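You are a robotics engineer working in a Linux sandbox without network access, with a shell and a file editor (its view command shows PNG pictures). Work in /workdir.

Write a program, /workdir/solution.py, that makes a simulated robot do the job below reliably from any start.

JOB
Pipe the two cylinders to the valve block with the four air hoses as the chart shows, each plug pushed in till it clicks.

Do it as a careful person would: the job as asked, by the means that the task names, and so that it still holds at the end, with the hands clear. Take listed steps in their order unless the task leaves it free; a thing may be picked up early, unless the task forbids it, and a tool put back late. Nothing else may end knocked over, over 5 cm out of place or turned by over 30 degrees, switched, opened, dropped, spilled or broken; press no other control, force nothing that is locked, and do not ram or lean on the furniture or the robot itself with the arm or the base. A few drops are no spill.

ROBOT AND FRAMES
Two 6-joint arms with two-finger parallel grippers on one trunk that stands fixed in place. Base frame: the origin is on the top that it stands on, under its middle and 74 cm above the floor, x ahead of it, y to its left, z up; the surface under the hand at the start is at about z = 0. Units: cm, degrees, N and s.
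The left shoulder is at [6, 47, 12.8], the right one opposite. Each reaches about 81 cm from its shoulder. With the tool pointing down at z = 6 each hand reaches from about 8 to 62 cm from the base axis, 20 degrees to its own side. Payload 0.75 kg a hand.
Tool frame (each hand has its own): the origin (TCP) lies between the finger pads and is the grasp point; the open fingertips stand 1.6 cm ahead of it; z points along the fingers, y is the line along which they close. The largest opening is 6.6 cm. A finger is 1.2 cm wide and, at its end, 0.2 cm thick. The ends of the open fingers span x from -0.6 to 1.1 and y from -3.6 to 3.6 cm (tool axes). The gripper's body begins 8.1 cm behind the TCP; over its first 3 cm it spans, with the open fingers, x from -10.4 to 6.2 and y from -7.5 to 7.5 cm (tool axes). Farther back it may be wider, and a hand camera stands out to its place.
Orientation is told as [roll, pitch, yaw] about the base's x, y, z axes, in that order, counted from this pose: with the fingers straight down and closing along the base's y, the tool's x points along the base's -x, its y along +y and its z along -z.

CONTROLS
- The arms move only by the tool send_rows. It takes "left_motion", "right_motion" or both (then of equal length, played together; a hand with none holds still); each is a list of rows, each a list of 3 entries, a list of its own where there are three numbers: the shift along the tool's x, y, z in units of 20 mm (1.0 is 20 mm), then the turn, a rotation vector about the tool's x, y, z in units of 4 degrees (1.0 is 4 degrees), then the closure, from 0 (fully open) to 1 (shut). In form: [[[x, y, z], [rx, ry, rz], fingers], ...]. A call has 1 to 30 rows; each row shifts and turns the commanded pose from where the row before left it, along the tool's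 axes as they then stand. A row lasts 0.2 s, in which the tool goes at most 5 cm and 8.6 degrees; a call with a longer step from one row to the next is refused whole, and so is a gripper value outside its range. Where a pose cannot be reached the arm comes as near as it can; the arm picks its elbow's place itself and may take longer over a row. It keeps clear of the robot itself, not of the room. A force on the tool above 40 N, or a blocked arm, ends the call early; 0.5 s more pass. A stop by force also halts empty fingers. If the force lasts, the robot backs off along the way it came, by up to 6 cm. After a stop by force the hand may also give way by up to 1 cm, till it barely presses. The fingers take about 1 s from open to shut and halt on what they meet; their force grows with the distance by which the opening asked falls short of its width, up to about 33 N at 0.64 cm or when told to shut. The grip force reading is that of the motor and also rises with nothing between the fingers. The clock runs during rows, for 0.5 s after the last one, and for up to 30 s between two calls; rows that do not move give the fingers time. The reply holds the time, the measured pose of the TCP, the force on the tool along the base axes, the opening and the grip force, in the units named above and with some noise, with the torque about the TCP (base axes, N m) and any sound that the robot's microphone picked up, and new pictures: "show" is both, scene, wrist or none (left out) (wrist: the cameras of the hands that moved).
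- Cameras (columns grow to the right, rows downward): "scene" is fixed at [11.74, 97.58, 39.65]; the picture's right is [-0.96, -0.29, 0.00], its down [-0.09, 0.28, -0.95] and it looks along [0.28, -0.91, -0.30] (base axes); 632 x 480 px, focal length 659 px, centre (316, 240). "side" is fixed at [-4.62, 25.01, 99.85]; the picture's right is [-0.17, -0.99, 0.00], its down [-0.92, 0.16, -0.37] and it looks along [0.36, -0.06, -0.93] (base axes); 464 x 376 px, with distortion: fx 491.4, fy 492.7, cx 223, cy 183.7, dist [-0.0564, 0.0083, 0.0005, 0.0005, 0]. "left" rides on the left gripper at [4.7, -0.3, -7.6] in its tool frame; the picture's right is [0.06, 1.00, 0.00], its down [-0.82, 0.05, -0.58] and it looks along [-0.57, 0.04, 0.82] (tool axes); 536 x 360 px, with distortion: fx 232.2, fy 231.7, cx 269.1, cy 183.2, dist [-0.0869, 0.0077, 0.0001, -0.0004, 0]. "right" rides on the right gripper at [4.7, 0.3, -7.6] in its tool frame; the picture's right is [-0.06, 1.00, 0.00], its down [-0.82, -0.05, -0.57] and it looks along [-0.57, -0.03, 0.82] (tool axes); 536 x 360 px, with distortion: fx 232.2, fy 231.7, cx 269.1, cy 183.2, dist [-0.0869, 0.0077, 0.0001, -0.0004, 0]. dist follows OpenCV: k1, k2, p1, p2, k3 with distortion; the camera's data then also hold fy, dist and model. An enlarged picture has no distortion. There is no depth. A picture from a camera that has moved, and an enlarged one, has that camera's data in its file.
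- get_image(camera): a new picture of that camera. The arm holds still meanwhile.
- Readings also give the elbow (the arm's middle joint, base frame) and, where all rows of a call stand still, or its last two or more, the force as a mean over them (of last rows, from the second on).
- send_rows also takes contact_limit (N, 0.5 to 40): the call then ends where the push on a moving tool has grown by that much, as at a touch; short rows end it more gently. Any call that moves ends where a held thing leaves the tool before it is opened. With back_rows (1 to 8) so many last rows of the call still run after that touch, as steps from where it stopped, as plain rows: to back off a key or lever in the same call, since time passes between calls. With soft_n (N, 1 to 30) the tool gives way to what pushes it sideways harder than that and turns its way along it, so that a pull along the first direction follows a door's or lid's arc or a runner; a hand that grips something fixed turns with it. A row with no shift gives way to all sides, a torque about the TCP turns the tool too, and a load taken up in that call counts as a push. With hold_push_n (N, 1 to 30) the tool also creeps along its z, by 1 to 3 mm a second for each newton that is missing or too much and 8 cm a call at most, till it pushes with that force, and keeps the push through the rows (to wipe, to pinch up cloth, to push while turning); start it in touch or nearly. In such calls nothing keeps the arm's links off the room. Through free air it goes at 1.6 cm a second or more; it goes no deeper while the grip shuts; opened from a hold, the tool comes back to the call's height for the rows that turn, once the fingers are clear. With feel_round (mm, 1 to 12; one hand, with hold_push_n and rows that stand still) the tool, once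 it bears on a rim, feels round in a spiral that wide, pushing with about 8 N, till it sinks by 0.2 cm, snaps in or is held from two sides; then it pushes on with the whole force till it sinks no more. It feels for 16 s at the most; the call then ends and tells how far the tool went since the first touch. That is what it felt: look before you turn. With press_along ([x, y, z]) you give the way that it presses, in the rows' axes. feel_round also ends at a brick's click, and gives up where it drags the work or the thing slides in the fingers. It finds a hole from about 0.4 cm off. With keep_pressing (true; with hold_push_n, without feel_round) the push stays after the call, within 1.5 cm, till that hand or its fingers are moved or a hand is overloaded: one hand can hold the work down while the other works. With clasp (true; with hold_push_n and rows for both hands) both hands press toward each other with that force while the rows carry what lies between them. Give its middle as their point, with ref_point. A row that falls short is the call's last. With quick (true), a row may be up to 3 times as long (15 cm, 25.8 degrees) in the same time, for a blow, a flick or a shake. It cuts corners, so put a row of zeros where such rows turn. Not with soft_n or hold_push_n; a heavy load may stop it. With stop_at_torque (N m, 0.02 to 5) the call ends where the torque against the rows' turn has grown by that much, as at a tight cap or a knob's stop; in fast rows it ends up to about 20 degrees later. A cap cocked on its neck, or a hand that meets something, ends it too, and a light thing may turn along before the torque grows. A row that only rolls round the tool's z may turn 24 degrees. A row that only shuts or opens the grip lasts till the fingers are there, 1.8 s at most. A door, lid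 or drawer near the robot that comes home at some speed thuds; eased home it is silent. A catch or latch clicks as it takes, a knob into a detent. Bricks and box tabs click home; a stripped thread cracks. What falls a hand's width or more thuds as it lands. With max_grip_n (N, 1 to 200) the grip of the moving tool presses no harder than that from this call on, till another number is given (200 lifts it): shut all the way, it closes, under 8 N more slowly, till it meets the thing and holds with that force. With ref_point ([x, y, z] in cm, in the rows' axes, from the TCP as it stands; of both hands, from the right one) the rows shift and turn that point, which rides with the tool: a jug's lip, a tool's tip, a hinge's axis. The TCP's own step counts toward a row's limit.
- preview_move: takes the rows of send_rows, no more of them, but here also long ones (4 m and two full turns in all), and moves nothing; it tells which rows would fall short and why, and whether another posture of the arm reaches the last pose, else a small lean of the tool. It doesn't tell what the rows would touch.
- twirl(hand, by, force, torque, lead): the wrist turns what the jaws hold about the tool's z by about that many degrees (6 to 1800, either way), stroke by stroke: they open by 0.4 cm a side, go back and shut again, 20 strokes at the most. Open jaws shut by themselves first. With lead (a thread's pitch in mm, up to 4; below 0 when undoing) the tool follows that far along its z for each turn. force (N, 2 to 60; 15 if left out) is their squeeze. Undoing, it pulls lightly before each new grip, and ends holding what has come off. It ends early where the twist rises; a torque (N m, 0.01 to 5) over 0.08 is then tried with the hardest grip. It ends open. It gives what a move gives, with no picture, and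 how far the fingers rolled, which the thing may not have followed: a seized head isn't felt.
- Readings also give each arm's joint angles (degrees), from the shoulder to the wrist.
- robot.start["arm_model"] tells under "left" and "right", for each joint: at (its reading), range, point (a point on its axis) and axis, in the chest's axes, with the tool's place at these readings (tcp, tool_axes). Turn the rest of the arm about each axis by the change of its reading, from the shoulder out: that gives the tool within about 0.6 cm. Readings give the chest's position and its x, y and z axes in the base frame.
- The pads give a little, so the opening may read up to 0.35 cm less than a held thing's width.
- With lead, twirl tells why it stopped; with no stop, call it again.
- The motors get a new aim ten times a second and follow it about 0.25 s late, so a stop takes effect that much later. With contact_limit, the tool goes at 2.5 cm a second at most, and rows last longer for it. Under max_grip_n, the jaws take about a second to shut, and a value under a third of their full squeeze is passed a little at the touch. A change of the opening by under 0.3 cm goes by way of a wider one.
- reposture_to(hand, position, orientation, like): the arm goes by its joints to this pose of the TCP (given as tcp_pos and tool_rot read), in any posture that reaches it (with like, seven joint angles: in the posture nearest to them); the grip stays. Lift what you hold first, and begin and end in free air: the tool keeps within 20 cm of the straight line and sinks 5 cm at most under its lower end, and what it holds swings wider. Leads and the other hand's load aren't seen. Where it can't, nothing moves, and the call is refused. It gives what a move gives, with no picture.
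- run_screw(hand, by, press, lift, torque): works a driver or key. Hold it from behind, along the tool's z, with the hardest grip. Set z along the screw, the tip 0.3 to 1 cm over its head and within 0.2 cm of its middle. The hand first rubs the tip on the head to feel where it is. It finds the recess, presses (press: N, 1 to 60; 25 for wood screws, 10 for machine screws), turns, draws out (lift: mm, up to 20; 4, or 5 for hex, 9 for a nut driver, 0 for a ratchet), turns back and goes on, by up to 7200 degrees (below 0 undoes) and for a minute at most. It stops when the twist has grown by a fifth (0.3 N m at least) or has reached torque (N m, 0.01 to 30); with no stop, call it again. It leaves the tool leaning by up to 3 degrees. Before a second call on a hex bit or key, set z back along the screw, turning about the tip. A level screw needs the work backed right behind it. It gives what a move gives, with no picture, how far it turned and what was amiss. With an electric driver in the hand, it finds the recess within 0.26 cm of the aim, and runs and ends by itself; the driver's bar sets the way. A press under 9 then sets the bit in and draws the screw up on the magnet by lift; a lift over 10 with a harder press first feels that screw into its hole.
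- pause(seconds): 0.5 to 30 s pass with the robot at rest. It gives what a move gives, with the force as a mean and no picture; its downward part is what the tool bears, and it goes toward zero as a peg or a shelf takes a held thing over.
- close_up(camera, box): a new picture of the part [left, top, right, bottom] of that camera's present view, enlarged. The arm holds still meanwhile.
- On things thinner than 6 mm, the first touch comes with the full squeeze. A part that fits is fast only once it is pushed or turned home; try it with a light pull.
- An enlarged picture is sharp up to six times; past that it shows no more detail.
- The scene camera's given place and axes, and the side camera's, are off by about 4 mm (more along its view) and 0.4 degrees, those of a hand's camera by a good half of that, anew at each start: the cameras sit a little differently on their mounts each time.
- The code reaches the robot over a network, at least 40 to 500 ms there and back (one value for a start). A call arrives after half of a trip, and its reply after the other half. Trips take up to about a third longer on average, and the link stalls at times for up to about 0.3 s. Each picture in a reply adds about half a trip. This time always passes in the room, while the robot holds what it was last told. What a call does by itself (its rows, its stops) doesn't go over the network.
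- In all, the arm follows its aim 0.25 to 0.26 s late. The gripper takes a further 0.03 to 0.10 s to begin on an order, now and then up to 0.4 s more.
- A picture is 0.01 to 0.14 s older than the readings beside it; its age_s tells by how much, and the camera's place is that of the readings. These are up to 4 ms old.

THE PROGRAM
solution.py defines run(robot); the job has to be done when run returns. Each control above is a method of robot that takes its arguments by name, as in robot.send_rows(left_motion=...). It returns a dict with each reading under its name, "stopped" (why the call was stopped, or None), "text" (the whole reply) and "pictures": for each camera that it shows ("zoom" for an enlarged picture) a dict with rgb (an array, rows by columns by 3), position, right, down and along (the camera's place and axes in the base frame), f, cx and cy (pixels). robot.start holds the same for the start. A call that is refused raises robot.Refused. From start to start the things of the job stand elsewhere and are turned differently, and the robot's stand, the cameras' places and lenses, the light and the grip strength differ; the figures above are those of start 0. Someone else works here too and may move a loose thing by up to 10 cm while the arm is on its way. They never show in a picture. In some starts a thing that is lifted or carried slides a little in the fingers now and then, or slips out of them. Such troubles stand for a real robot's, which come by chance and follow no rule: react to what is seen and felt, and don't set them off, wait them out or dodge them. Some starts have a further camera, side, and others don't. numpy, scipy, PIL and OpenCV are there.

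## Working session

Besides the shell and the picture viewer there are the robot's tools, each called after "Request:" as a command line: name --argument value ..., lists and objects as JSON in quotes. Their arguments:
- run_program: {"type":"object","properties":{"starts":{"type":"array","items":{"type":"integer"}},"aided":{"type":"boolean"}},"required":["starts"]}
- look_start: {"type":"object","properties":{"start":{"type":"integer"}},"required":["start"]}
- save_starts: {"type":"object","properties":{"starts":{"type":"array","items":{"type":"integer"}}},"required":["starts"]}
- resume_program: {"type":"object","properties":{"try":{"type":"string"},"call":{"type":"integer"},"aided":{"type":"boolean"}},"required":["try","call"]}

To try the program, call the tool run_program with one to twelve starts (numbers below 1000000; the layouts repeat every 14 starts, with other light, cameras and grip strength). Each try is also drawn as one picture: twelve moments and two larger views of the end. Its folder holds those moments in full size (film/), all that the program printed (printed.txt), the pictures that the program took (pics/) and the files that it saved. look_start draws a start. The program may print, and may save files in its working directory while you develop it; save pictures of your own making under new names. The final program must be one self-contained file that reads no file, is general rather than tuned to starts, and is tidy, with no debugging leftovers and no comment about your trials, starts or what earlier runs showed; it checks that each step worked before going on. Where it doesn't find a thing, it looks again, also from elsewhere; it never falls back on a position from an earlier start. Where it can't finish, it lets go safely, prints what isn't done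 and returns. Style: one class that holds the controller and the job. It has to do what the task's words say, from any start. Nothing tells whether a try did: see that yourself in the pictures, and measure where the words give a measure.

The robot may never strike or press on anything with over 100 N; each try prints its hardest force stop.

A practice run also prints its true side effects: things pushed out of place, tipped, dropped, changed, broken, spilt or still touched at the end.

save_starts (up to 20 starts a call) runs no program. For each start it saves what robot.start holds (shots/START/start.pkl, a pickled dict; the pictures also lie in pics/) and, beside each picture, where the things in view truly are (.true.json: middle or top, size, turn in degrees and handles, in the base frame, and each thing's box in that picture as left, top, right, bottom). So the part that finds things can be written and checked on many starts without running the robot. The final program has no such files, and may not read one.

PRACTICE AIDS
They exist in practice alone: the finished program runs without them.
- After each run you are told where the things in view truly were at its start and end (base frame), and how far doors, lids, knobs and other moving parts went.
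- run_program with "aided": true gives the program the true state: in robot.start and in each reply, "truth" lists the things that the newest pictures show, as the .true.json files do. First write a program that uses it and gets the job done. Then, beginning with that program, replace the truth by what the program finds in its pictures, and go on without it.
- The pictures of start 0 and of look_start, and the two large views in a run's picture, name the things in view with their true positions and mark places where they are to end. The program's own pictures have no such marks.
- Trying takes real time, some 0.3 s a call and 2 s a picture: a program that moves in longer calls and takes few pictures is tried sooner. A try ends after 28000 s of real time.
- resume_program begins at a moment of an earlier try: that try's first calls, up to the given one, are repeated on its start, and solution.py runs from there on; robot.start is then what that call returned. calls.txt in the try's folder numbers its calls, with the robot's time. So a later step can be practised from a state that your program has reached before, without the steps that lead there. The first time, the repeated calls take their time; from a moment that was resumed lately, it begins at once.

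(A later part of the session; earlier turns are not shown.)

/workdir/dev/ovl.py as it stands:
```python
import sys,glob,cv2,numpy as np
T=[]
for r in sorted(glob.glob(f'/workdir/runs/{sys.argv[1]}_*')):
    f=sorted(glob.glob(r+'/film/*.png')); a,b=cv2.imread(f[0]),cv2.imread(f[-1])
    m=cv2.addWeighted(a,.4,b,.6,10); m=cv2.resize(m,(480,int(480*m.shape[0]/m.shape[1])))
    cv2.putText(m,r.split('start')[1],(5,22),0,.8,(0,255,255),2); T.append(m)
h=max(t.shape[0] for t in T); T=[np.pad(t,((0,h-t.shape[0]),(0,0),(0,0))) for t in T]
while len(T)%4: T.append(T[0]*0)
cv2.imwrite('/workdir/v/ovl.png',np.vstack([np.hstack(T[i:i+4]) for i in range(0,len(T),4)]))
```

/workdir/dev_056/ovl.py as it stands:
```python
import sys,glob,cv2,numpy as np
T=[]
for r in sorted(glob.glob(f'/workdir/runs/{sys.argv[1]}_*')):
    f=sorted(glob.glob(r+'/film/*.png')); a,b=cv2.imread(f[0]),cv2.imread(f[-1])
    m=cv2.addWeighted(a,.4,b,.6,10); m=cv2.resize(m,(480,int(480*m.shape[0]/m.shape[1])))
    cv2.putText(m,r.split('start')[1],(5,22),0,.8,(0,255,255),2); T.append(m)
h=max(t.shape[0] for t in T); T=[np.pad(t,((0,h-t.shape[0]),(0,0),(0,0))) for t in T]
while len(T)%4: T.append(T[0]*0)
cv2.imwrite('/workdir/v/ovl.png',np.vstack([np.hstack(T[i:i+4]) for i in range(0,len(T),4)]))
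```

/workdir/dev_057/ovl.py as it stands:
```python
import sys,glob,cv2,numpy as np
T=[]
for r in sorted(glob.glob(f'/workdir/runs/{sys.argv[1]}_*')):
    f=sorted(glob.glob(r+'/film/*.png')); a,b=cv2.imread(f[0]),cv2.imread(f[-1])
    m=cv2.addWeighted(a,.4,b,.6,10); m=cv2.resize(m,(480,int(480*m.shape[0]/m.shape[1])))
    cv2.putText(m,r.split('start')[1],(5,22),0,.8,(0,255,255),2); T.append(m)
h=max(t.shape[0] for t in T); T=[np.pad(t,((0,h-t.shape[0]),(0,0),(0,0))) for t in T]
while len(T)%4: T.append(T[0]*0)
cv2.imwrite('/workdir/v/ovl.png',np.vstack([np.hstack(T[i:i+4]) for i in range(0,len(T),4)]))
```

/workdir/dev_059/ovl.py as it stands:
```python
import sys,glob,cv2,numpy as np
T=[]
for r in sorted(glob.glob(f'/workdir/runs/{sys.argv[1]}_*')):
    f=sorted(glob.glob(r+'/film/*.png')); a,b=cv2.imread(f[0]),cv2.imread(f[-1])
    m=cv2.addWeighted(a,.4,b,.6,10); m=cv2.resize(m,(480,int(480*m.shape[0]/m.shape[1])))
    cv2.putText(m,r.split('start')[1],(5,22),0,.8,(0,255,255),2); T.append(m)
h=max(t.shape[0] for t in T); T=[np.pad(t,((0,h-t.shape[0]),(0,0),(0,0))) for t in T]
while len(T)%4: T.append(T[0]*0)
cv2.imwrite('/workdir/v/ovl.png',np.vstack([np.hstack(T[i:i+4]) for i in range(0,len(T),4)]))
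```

```bash
cd /workdir; cmp solution.py solution_059.py && echo same; wc solution.py; ls dev; cd dev; python ovl.py 060
```

```text
same
 1828 11131 91885 solution.py
__pycache__
a.py
aid2.py
aided.py
arm.py
ba0.py
ba1.py
ba2.py
blk2.py
blk3.py
blk4.py
blk5.py
blk6.py
blk7.py
blk_collect.py
blk_test.py
build.py
built.py
cal.pkl
calrun.py
chartfin.py
chk_collect.py
chk_test.py
cmderr.py
ctl.py
design.py
design_r.py
devlog.py
dry.py
drytest.py
ed.py
ev.py
exp1.py
exp_free.py
exp_peel.py
exp_push.py
exp_slip.py
exp_swing.py
fake.py
fin.py
fits.py
fric.py
hauls.py
head.txt
held_collect.py
held_test.py
hl.py
holds.py
ins.py
lay.py
lib.py
model_ba.py
mont.py
multi.py
off.py
off2.py
ovl.py
p1_geo.py
p2_see.py
p3_arm.py
p4_job.py
pk.py
plan.py
probe.py
ring0.py
servo0.py
servo1.py
show.py
stiff.py
strip.py
stub.py
t_above.py
t_catch.py
t_chart.py
t_find.py
t_find2.py
t_held.py
t_lying.py
t_lying2.py
t_model.py
t_ring2.py
t_room.py
t_stand.py
t_tip.py
t_trace.py
t_trace2.py
t_way.py
tag.py
tails.py
tl.py
vw.py
zh.py
```

```bash
cd /workdir; grep -n "def \|^class " solution.py | head -200
```

```text
100:def unit(v):
104:def turn(axis, degrees=1.0):
108:def spin(axis, degrees):
117:def turn_between(a, b):
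122:def angle_between(a, b):
126:def level(degrees):
130:def heading_of(v):
134:def frame_of(along, across):
139:def grip_axes(along, across, angle=GRIP_ANGLE):
144:def tool_axes(yaw, tilt, roll=0):
149:def box_corners(box):
153:def poses_between(start, end, step, degrees=6):
159:def lattice(x, y, z, counts):
164:def turned(profile):
170:def finger_points(opening):
178:def camera_pose(picture):
183:def bent(view, flat):
189:def project(view, points):
194:def sight(view, pixels):
203:def on_plane(view, pixels, point, normal=UP):
208:def sample(image, pixels):
213:def in_picture(view, pixels, margin=0):
217:def grey_gains(rgb):
229:def tint(rgb, colour):
242:def outline(view, place_points, part, spacing=3.0):
258:def outside(pixels, hulls, margin=2.0):
263:def find_edges(amount, likeness, pixels, normals, reach, sign):
282:def fit_parts(view, colour, parts, centre, frame, spread, start=np.zeros(5), reaches=(8, 5, 3, 2), hidden=()):
288:    def placed(x, points):
303:        def misses(x):
318:def edge_steps(view, image, profile, centre, frame, trials, margin):
326:def best_start(view, colour, profile, centre, frame, trials):
332:def best_dark_start(view, centre, frame, trials):
340:def trial_poses(*spans):
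344:def fit_held_plug(view, colour, centre, along):
356:def fit_port(view, top, doubt, hidden=()):
365:def fit_lying_plug(view, colour, centre, along, doubt, hidden=()):
378:def plug_over_port(view, colour, top):
396:def covered(view, solids, grow=0):
407:def find_lying_plugs(view, colour, hidden, doubtful, cell=0.16):
440:        def seen(along, across):
444:        def line(sign):
462:def find_fingertips(brightest, expected):
475:def find_rings(view):
506:def match_pattern(seen, model, most_turn, most_shift, tolerance):
526:class HoseFitter:
530:    def __init__(self, robot, side='left', other=None):
555:    def report(self, trouble):
560:    def forward(self, q):
567:    def inverse(self, place, axes):
580:    def carry_wrist(self, q, place, point=np.zeros(3)):
582:        def where(angles):
598:    def call(self, name, **arguments):
610:    def reading(self):
614:    def joints(self):
617:    def pose(self):
620:    def force(self):
623:    def opening(self):
626:    def posture(self, place, axes):
635:    def send(self, poses, **options):
650:    def follow(self, postures, **options):
664:    def lead(self, lag):
671:    def bend(self, q, point, push):
676:    def relax(self):
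679:    def line(self, place, axes=None, step=3.0, **options):
687:    def shift(self, by, **options):
690:    def grip(self, opening):
694:    def where(self, point):
698:    def nudge(self, point, by):
704:    def dip(self, point):
711:    def creep(self, point, target, height, within=0.06, tries=6):
720:    def leg(self, start, end, arches):
737:    def travel(self, *goals, arches=(0, 4, 8, 14), step=3.0):
756:    def on_plate(self, x, y, z=0.0):
759:    def plate_spot(self, points):
762:    def over_plate(self, x, y, z, yaw, tilt, roll=0):
765:    def reachable(self, spots):
768:    def port(self, name):
771:    def board(self):
775:    def clearance(self, points, graze=0.0):
789:    def room(self, place, axes, opening):
796:    def look(self, at=None, times=1.0):
809:    def view_of(self, picture):
817:    def placed(self, view, read):
822:    def in_hand(self, view):
825:    def adopt(self, x):
832:    def calibrate(self):
836:        def misses(x):
847:    def sight_ports(self, view):
860:    def find_plate(self, poses):
887:    def on_chart(self, spots):
892:    def chart_trials(self, view, spots, around, reach, counts):
900:    def sight_dots(self, view):
919:    def read_chart(self):
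928:    def trace_chart(self, views):
943:    def chart_floor(self):
948:    def caught_hoses(self):
968:    def find_catch(self, view, colour, cell=0.08):
983:        def around(points, spot, radius):
1002:    def look_for_catch(self, colour):
1017:    def towing(self, spot, height, heading):
1024:    def tow(self, *steps):
1027:    def take_hose(self, entry, holds, outward):
1051:    def plan_pinch(self, ways):
1063:    def holds_chart(self):
1069:    def hold_chart(self, pinch):
1079:    def brace_chart(self):
1083:    def slide_chart(self, pinch, short):
1091:    def leave_chart(self, pinch, short):
1099:    def restore_chart(self, home, allowed):
1116:    def haul(self, heading, far):
1142:    def work_loose(self, heading, far, pinch):
1161:    def draw_out(self, entry, holds):
1189:    def try_freeing(self, colour):
1206:    def free_hose(self, colour, arm):
1220:    def rest(self):
1226:    def fingers_in(self, view):
1229:    def loose_plugs(self, view, colour):
1244:    def plan_grasp(self, centre, along, least_opening=2.0, angles=FIRM_ANGLES):
1262:    def plan_any_grasp(self, centre, along):
1271:    def above(self, grasp):
1277:    def rise(self):
1285:    def measure_lying(self, colour, centre, along, doubt):
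1300:        def clutter(lengthwise, across, colours):
1310:    def part_hoses(self, plug, ends):
1324:    def set_down(self, point, aim):
1333:    def close_in(self, colour, centre, along):
1363:    def check_hold(self, colour, view=None):
1382:    def expect_hold(self):
1385:    def carries_other_hose(self, colour, along):
1397:    def take(self, colour, plug, choosy):
1423:    def sighted_plugs(self, colour):
1444:    def find_plug(self, colour):
1453:    def first_reachable(self, poses):
1459:    def waypoints(self, *spots):
1464:    def slide_out(self):
1474:    def swing_tail(self, name, *first):
1482:    def lift_tail(self, name, anchor):
1491:    def entry_axes(self, heading):
1494:    def plan_entry(self, name, near=None):
1514:    def hover(self, top, heading, height):
1518:    def poised(self, top, heading, height):
1523:    def choose_grip(self, name):
1531:    def sight_port(self, name, top, doubt):
1538:    def enter(self, top):
1552:    def bear(self, start, push, extra=0.0):
1559:    def depth(self, top):
1562:    def press(self, top, clicks):
1573:    def pull_up(self, top):
1584:    def release(self, name):
1591:    def insert(self, name, via):
1625:    def check_port(self, name):
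1641:    def take_standing(self, name):
1656:    def reseat(self, name):
1665:    def replug(self, name):
1681:    def anchor(self, name):
1685:    def lay_down(self, name, x, way=1, angle=GRIP_ANGLE):
1695:    def let_go(self, name, x):
1705:    def stray_hoses(self, names):
1717:    def gather(self, names):
1732:    def connect(self, name, attempt):
1757:    def connect_all(self, stuck):
1775:    def check_all(self):
1793:    def survey(self):
1799:    def free_hoses(self):
1804:    def run(self):
1827:def run(robot):
```

View /workdir/v/ovl.png

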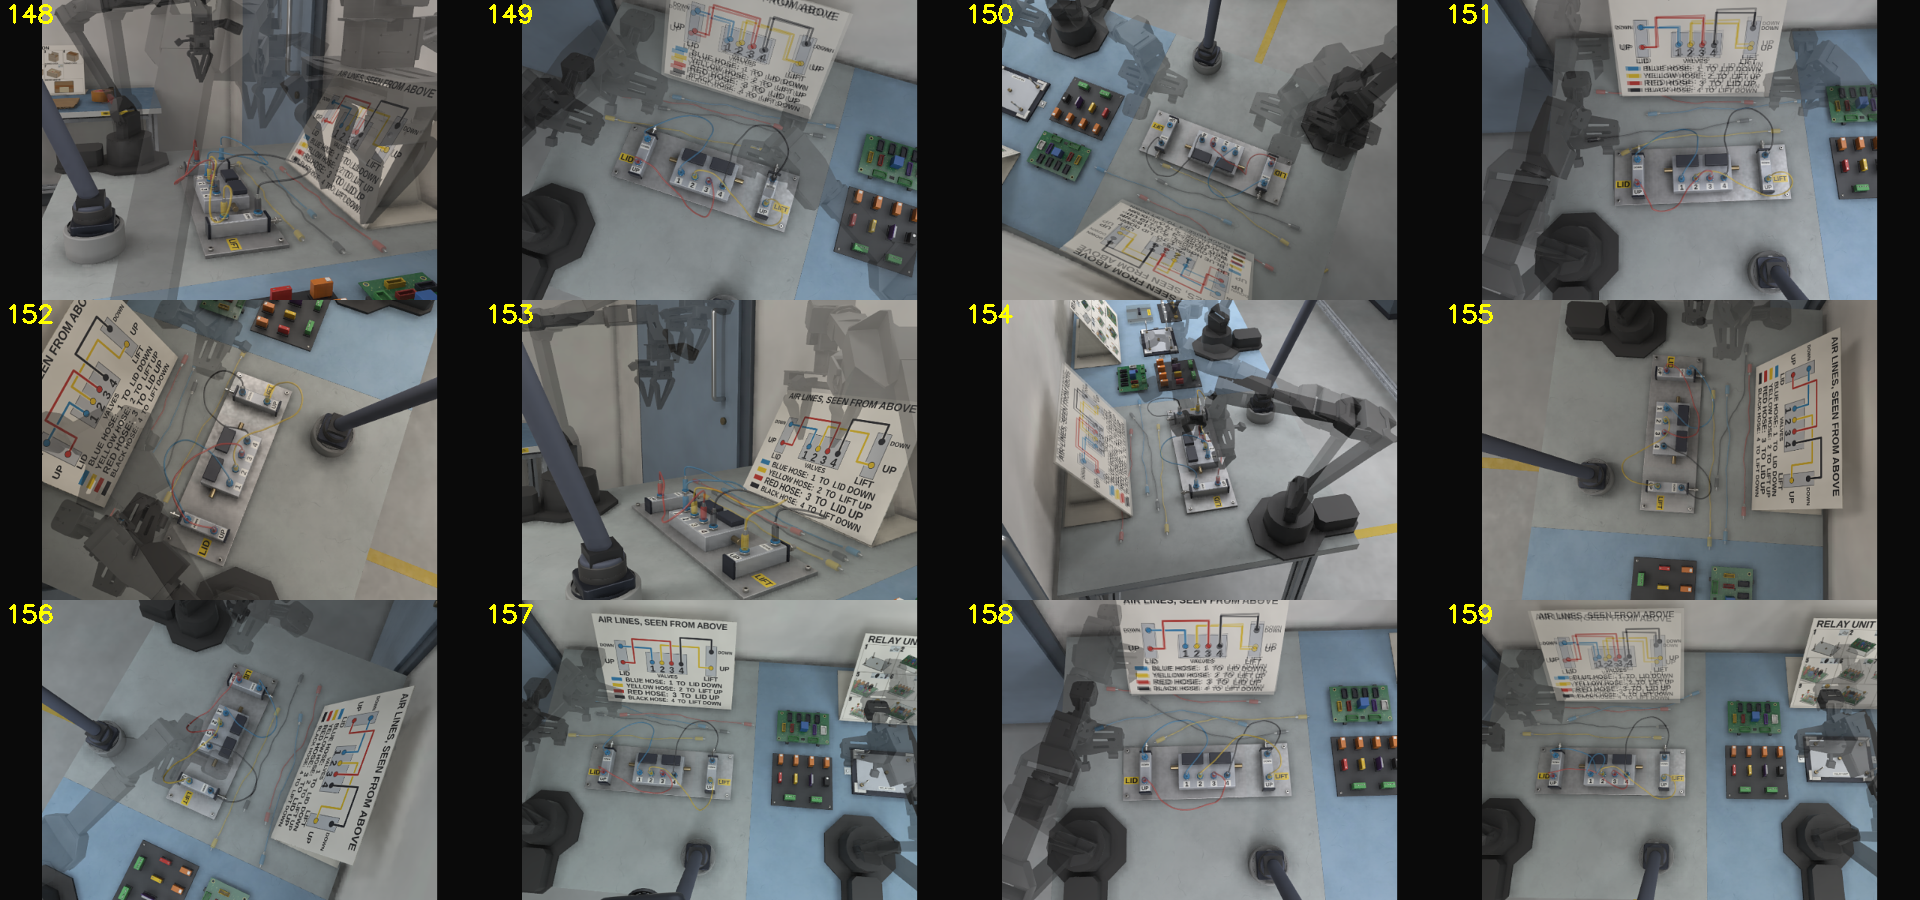

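```bash
cd /workdir; sed -n 1385,1492p solution.py; sed -n 1675,1828p solution.py
```

```text
    def carries_other_hose(self, colour, along):
        """Tells whether a hose that shows beside the lifted plug stays there when the hand moves."""
        company = self.held.company
        aside = np.cross(UP, along)
        aside = aside * np.sign(aside[0])
        for step in (UP - aside * 2.5, UP * 2 - along * 2.5, UP * 2 + aside * 1.5):
            if company:
                self.shift(step)
                self.check_hold(colour)
                company = company & self.held.company
        return bool(company)

    def take(self, colour, plug, choosy):
        """Picks a plug up and returns the grasp."""
        grasp = self.plan_any_grasp(plug.centre, plug.along)
        if grasp is None:
            raise RuntimeError('the plug is out of reach')
        self.grip(grasp.opening)
        if np.linalg.norm(turn_between(self.pose()[1], grasp.axes)) > 35:
            self.travel(self.above(grasp))
        self.line(grasp.place + UP * 2.2, grasp.axes, step=1.0)
        closer = self.measure_lying(colour, plug.centre, plug.along, 0.3)
        centre = closer.centre if closer and closer.support > 0.6 * plug.support else plug.centre
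        self.set_down(UP * GRIP_AHEAD, np.r_[centre[:2], max(centre[2], 0.4)] - plug.along * 0.15)
        self.grip(0)
        self.shift(UP * 7)
        if not grasp.firm:
            return grasp
        self.expect_hold()
        self.check_hold(colour)
        if self.pops or choosy and self.carries_other_hose(colour, plug.along):
            self.shift(UP * (centre[2] + 2 - self.where(HELD_CENTRE)[2]))
            self.grip(4)
            raise RuntimeError('another hose was taken along')
        if choosy and self.held.shallow > 0.3:
            raise RuntimeError('the plug is not held well')
        return grasp

    def sighted_plugs(self, colour):
        """Loose plugs of a colour that the hand can take, as seen from one place after another. A hose is best
        begun at its left end, away from the finished loops. A plug that was twice tried in vain is passed over."""
        anchors = [self.port(name) for name in self.seated if self.seated[name] == colour]
        awkward = []
        for pose in self.reachable(SURVEY_POSES):
            self.closure = 0.0
            self.travel(*self.rise(), pose)
            handy = []
            for score, centre, along in self.loose_plugs(self.look(), colour)[:4]:
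                y = self.plate_spot(centre)[1]
                tries = sum(np.linalg.norm(centre - spot) < 1.2 for spot in self.tried)
                tethered = all(np.linalg.norm(centre - anchor) < HOSE_LENGTH for anchor in anchors)
                grasp = score > 0.7 and y > WORK_EDGE and tries < 2 and tethered and self.plan_any_grasp(centre, along)
                if grasp:
                    rank = min(score, 1.05) + 0.003 * y - 0.02 * grasp.cost - 0.2 * tries - 0.1 * (not grasp.firm)
                    easy = (anchors or y > LOOPS_EDGE) and (grasp.firm or score > 0.95)
                    (handy if easy else awkward).append((rank, centre, along))
            yield from sorted(handy, key=lambda plug: plug[0])[-1:]
        yield from sorted(awkward, key=lambda plug: plug[0])[-1:]

    def find_plug(self, colour):
        for _, centre, along in self.sighted_plugs(colour):
            self.tried.append(centre)
            plug = self.close_in(colour, centre, along)
            if plug:
                return plug
        self.tried.clear()
        return None

    def first_reachable(self, poses):
        for pose in poses:
            if self.posture(*pose) is not None and min(self.room(*pose, 3)) > 1:
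                return [pose]
        return []

    def waypoints(self, *spots):
        """Poses over the plate, each moved ahead or tilted as far as its reach needs."""
        return [pose for spot in spots for pose in self.first_reachable(
            self.over_plate(*np.add(spot, (dx, 0, 0, 0, tilt))) for dx in (0, 2, 4, 7) for tilt in (0, 8, 16))]

    def slide_out(self):
        """Poses that draw a hose from under the others and lift it: lengthwise to the left, though not over the
        table's edge, or else forward from under the finished loops."""
        place, axes = self.pose()
        x, y, _ = self.plate_spot(place)
        if y < LOOPS_EDGE:
            return [pose for z in (10, 24) for pose in self.first_reachable(
                (self.on_plate(ahead, y, z), axes) for ahead in (23, 21, 19, x))]
        return self.waypoints((np.clip(x, 14, 20), 44, 4.5, -90, -30), (np.clip(x, 14, 20) - 2, 37, 24, -90, -30))

    def swing_tail(self, name, *first):
        """Lifts the hose till it hangs. Returns the poses that then trail it toward a port, taut,
        so that its free end comes to lie where the hand can take it."""
        *hang, heading = TRAILS[name]
        yaw, trail = min(heading, 52), PORTS[name] + level(heading)[:2] * 16
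        self.travel(*first, *self.waypoints((13, 26, 39, -20, 20), (*hang, 37, yaw, 22)))
        return self.waypoints((*trail, max(22, 37 - 0.45 * np.linalg.norm(hang - trail)), yaw, 22))

    def lift_tail(self, name, anchor):
        """Poses that carry the free end of a hose, whose other end is in the port anchor, over the finished loops."""
        place, axes = self.pose()
        place = place + level(heading_of(self.port(anchor) - place)) * 6
        return (self.first_reachable((np.r_[place[:2], z], axes) for z in (TRAVEL_HEIGHT, 17, 14))
                + self.first_reachable([self.hover(self.port(name), self.plan_entry(name), 13)]))

    # Plugging in

    def entry_axes(self, heading):
        return grip_axes(-UP, np.cross(UP, level(heading))) @ grip_axes(self.held.along, np.eye(3)[1]).T
            raise
        self.pops = 0
        self.insert(name, self.swing_tail(name, *self.rise()))

    # The job

    def anchor(self, name):
        """The port that already holds the other end of a port's hose, or None."""
        return next((other for other in self.seated if other != name and self.seated[other] == self.wanted[name]), None)

    def lay_down(self, name, x, way=1, angle=GRIP_ANGLE):
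        """Lays a port's plug down where it is easy to take, pointing to the left."""
        anchor = self.anchor(name)
        y, heading = (min(PORTS[anchor][1] + 22, 33), 65) if anchor else (33, 90)
        yaw = heading - 180 * (way > 0)
        self.travel(*self.rise(), *self.waypoints(*((x, y, z, yaw, angle - 90) for z in (TRAVEL_HEIGHT, 4))))
        self.set_down(UP * GRIP_AHEAD, np.r_[self.where(UP * GRIP_AHEAD)[:2], 1.1])
        self.grip(2.4)
        self.shift(UP * 6)

    def let_go(self, name, x):
        """Lays down a plug that the hand may hold, and leaves the hand open in free air."""
        with suppress(*self.troubles):
            self.relax()
            if self.closure == 1 and self.opening() > 0.8:
                return self.lay_down(name, x)
        with suppress(*self.troubles):
            self.grip(2.4)
            self.shift(UP * 6)

    def stray_hoses(self, names):
        """Those of the ports whose hose shows no plug to the left of where the loops will hang."""
        self.closure = 0.0
        for pose in self.reachable(SURVEY_POSES[:3]):
            if names:
                self.travel(*self.rise(), pose)
                view = self.look()
                names = [name for name in names if not any(
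                    score > 0.8 and self.plate_spot(centre)[1] > LOOPS_EDGE
                    for score, centre, _ in self.loose_plugs(view, self.wanted[name]))]
        return names

    def gather(self, names):
        """Draws stray hoses over to the left before further loops are made over them."""
        for name in self.stray_hoses(names):
            for x in (18, 15, 21):
                try:
                    plug = self.find_plug(self.wanted[name])
                    if plug and self.plate_spot(plug.centre)[1] < LOOPS_EDGE:
                        grasp = self.take(self.wanted[name], plug, True)
                        self.travel(*self.slide_out())
                        self.lay_down(name, x, grasp.way, grasp.angle)
                    break
                except self.troubles as trouble:
                    self.report(trouble)
                    self.let_go(name, x)

    def connect(self, name, attempt):
        colour, anchor, x = self.wanted[name], self.anchor(name), (18, 15, 21)[attempt % 3]
        self.choose_grip(name)
        try:
            plug = self.find_plug(colour)
            if plug:
                grasp = self.take(colour, plug, attempt < CHOOSY_ATTEMPTS)
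                if not grasp.firm:
                    self.lay_down(name, x, grasp.way, grasp.angle)
                elif anchor:
                    self.insert(name, self.lift_tail(name, anchor))
                else:
                    self.insert(name, self.swing_tail(name, *self.slide_out()))
            elif self.check_port(name)[0]:
                self.reseat(name)
            elif anchor and self.check_port(anchor)[0]:
                self.replug(anchor)
            elif anchor:
                del self.seated[anchor]
            else:
                raise RuntimeError(f'no {colour} plug was found within reach')
        except self.troubles as trouble:
            self.report(trouble)
            self.let_go(name, x)

    def connect_all(self, stuck):
        """Does one hose after the other, and goes back to any that was heard to come out again."""
        colours = [self.wanted[name] for name in ORDER]
        names = sorted(ORDER, key=lambda name: colours.index(self.wanted[name]))
        attempts = Counter(dict.fromkeys(stuck, ATTEMPTS))
        while True:
            if self.pops:
                self.pops = 0
                self.seated = {name: colour for name, colour in self.seated.items() if self.check_port(name)[0]}
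            left = [name for name in names if name not in self.seated and attempts[self.wanted[name]] < ATTEMPTS]
            if not left:
                return
            colour = self.wanted[left[0]]
            if not attempts[colour]:
                self.gather([name for name in names[::2] if name in left[1:] and not self.anchor(name)])
            self.connect(left[0], attempts[colour])
            attempts[colour] += 1

    def check_all(self):
        """Looks at each port, presses a raised plug home again, and returns the ports that are not right."""
        wrong = []
        for name in sorted(PORTS, key=lambda name: PORTS[name][1]):
            stands, home = self.check_port(name)
            if stands and not home:
                try:
                    self.reseat(name)
                except self.troubles as trouble:
                    self.report(trouble)
                stands, home = self.check_port(name)
            self.seated.pop(name, None)
            if stands:
                self.seated[name] = self.wanted[name]
            if not home:
                wrong.append(name)
        return wrong

    def survey(self):
        self.other.line(np.array([25, -40, 25.0]), FINGERS_DOWN)
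        self.find_plate((np.array([x, y, 30.0]), FINGERS_DOWN) for x, y in PLATE_SPOTS)
        self.other.adopt(np.r_[np.zeros(11), self.calibration[11:]])
        self.wanted = self.read_chart()

    def free_hoses(self):
        """Returns the colours of the hoses that stay caught."""
        return [colour for colour, side in self.caught_hoses()
                if not self.free_hose(colour, self if side == self.sign else self.other)]

    def run(self):
        wrong = None
        for _ in range(4):
            try:
                if not self.wanted:
                    self.survey()
                wrong = None
                self.connect_all(self.free_hoses())
                wrong = self.check_all()
                if not wrong:
                    break
            except self.troubles as trouble:
                self.report(trouble)
                self.relax()
        for arm in (self.other, self):
            with suppress(*self.troubles):
                arm.rest()
        if wrong is None:
            wrong = [name for name in PORTS if name not in self.seated]
        if wrong:
            print('Not done: the plugs for', ', '.join(wrong))


def run(robot):
    HoseFitter(robot).run()
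```

```bash
cd /workdir; python -m py_compile solution.py && echo compiles; grep -n "open(\|pickle\|np.load\|imwrite\|imread\|truth" solution.py; grep -n "^import\|^from\|print(" solution.py; cd dev; sed -n 1,40p fin.py; echo ----; sed -n 1,40p chartfin.py
```

```text
compiles
6:from collections import Counter
7:from contextlib import suppress
8:from itertools import product
9:from types import SimpleNamespace
11:import cv2
12:import numpy as np
13:from scipy import ndimage
14:from scipy.optimize import least_squares, linear_sum_assignment
15:from scipy.spatial.transform import Rotation
556:        print(f"At {self.now['time']:.0f} s: {trouble}")
1824:            print('Not done: the plugs for', ', '.join(wrong))
from off2 import *
import os
ROW={1:18.3,6:18.3,12:18.3,2:28.3,7:28.3,9:28.3,10:28.3}
def final(run):
    n=int(run.split('start')[1]);row=ROW.get(n%14,23.3);L=logof(run);st={}
    for o in L[-14:]:
        for t in o.get('truth') or []:
            if 'hose plug' in t['name']:
                c=np.array(t['centre'])-[row,15,0]
                for p,xy in PORTS.items():
                    if np.hypot(*(c[:2]-xy))<1.2: st[p]=(t['name'][:3],c[2],t['tilt'],c[:2]-xy)
    return st
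if __name__=='__main__':
  for pat in sys.argv[1:]:
    for run in sorted(glob.glob(f'/workdir/runs/{pat}*')):
        run=os.path.basename(run)
        if not os.path.exists(f'/workdir/runs/{run}/log.pkl'): continue
        st=final(run);print(run,' | '.join(f"{p} {st[p][0]} {st[p][1]:.1f} {st[p][2]}" if p in st else p+' -' for p in PORTS))
----
from off2 import *
import os,sys
for pat in sys.argv[1:]:
  for run in sorted(glob.glob(f'/workdir/runs/{pat}*')):
    name=os.path.basename(run)
    if not os.path.exists(run+'/log.pkl'): continue
    L=logof(name)
    C=[(i,np.r_[t['centre'][:2],t['yaw']]) for i,o in enumerate(L,1) for t in o.get('truth') or [] if t['name']=='air line chart']
    if not C: continue
    H=[o for o in L if o['tag'].startswith('haul') and o['call']=='send_rows']
    d=np.array([c-C[0][1] for _,c in C])
    if H or abs(d).max()>.5: print(name,int(name.split('start')[1])%14,'hauls',len(H),'final',d[-1].round(1),'max',d[abs(d[:,:2]).sum(1).argmax()].round(1),'est',L[-1]['chart'].round(1))
```

```bash
cd /workdir/dev; for r in 059 060; do echo "== $r"; timeout 200 python fin.py $r 2>&1 | tail -40; timeout 200 python chartfin.py $r 2>&1 | tail -15; done; ls /workdir | head -60
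```

```text
== 059
== 060
__pycache__
dev
dev_016
dev_024
dev_028
dev_033
dev_035
dev_036
dev_038
dev_040
dev_042
dev_043
dev_045
dev_048
dev_052
dev_056
dev_057
dev_059
pics
runs
shots
solution.py
solution_043.py
solution_052.py
solution_059.py
start0
v
```

```bash
cd /workdir/runs; ls | tail -26; ls $(ls -d 060* | head -1); for d in 059* 060*; do echo "== $d"; grep -v "no yellow plug" $d/printed.txt | head -12; done
```

```text
057_start130
058_start130
059_start136
059_start137
059_start138
059_start139
059_start140
059_start141
059_start142
059_start143
059_start144
059_start145
059_start146
059_start147
060_start148
060_start149
060_start150
060_start151
060_start152
060_start153
060_start154
060_start155
060_start156
060_start157
060_start158
060_start159
calls.txt
film
film.png
pics
printed.txt
solution.py
== 059_start136
== 059_start137
At 293 s: the plug has slipped in the fingers
At 442 s: the fingers are blocked on their way down
At 640 s: another hose was taken along
At 661 s: stopped in row 1 (left hand): the force on the tool passed its limit at 47 N (the readings are from after the stop); the commanded pose is now the measured one
== 059_start138
== 059_start139
At 122 s: another hose was taken along
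== 059_start140
== 059_start141
== 059_start142
== 059_start143
== 059_start144
At 259 s: the plug is not between the fingers
At 350 s: stopped in row 3 (left hand): the held thing left the tool; the commanded pose is now the measured one
At 487 s: the plug is not held well
At 649 s: the plug is not held well
== 059_start145
At 252 s: the plug has slipped in the fingers
At 478 s: another hose was taken along
At 699 s: the plug has slipped in the fingers
== 059_start146
At 166 s: another hose was taken along
At 223 s: another hose was taken along
== 059_start147
== 060_start148
At 113 s: another hose was taken along
== 060_start149
At 220 s: another hose was taken along
== 060_start150
Not done: the plugs for LIFT UP, 2
== 060_start151
At 485 s: another hose was taken along
== 060_start152
== 060_start153
At 315 s: another hose was taken along
At 449 s: another hose was taken along
== 060_start154
== 060_start155
At 246 s: another hose was taken along
At 274 s: another hose was taken along
== 060_start156
== 060_start157
== 060_start158
== 060_start159
At 208 s: another hose was taken along
At 752 s: the plug has slipped in the fingers
At 809 s: the plug has slipped in the fingers
At 1178 s: the plug did not click into 3
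```

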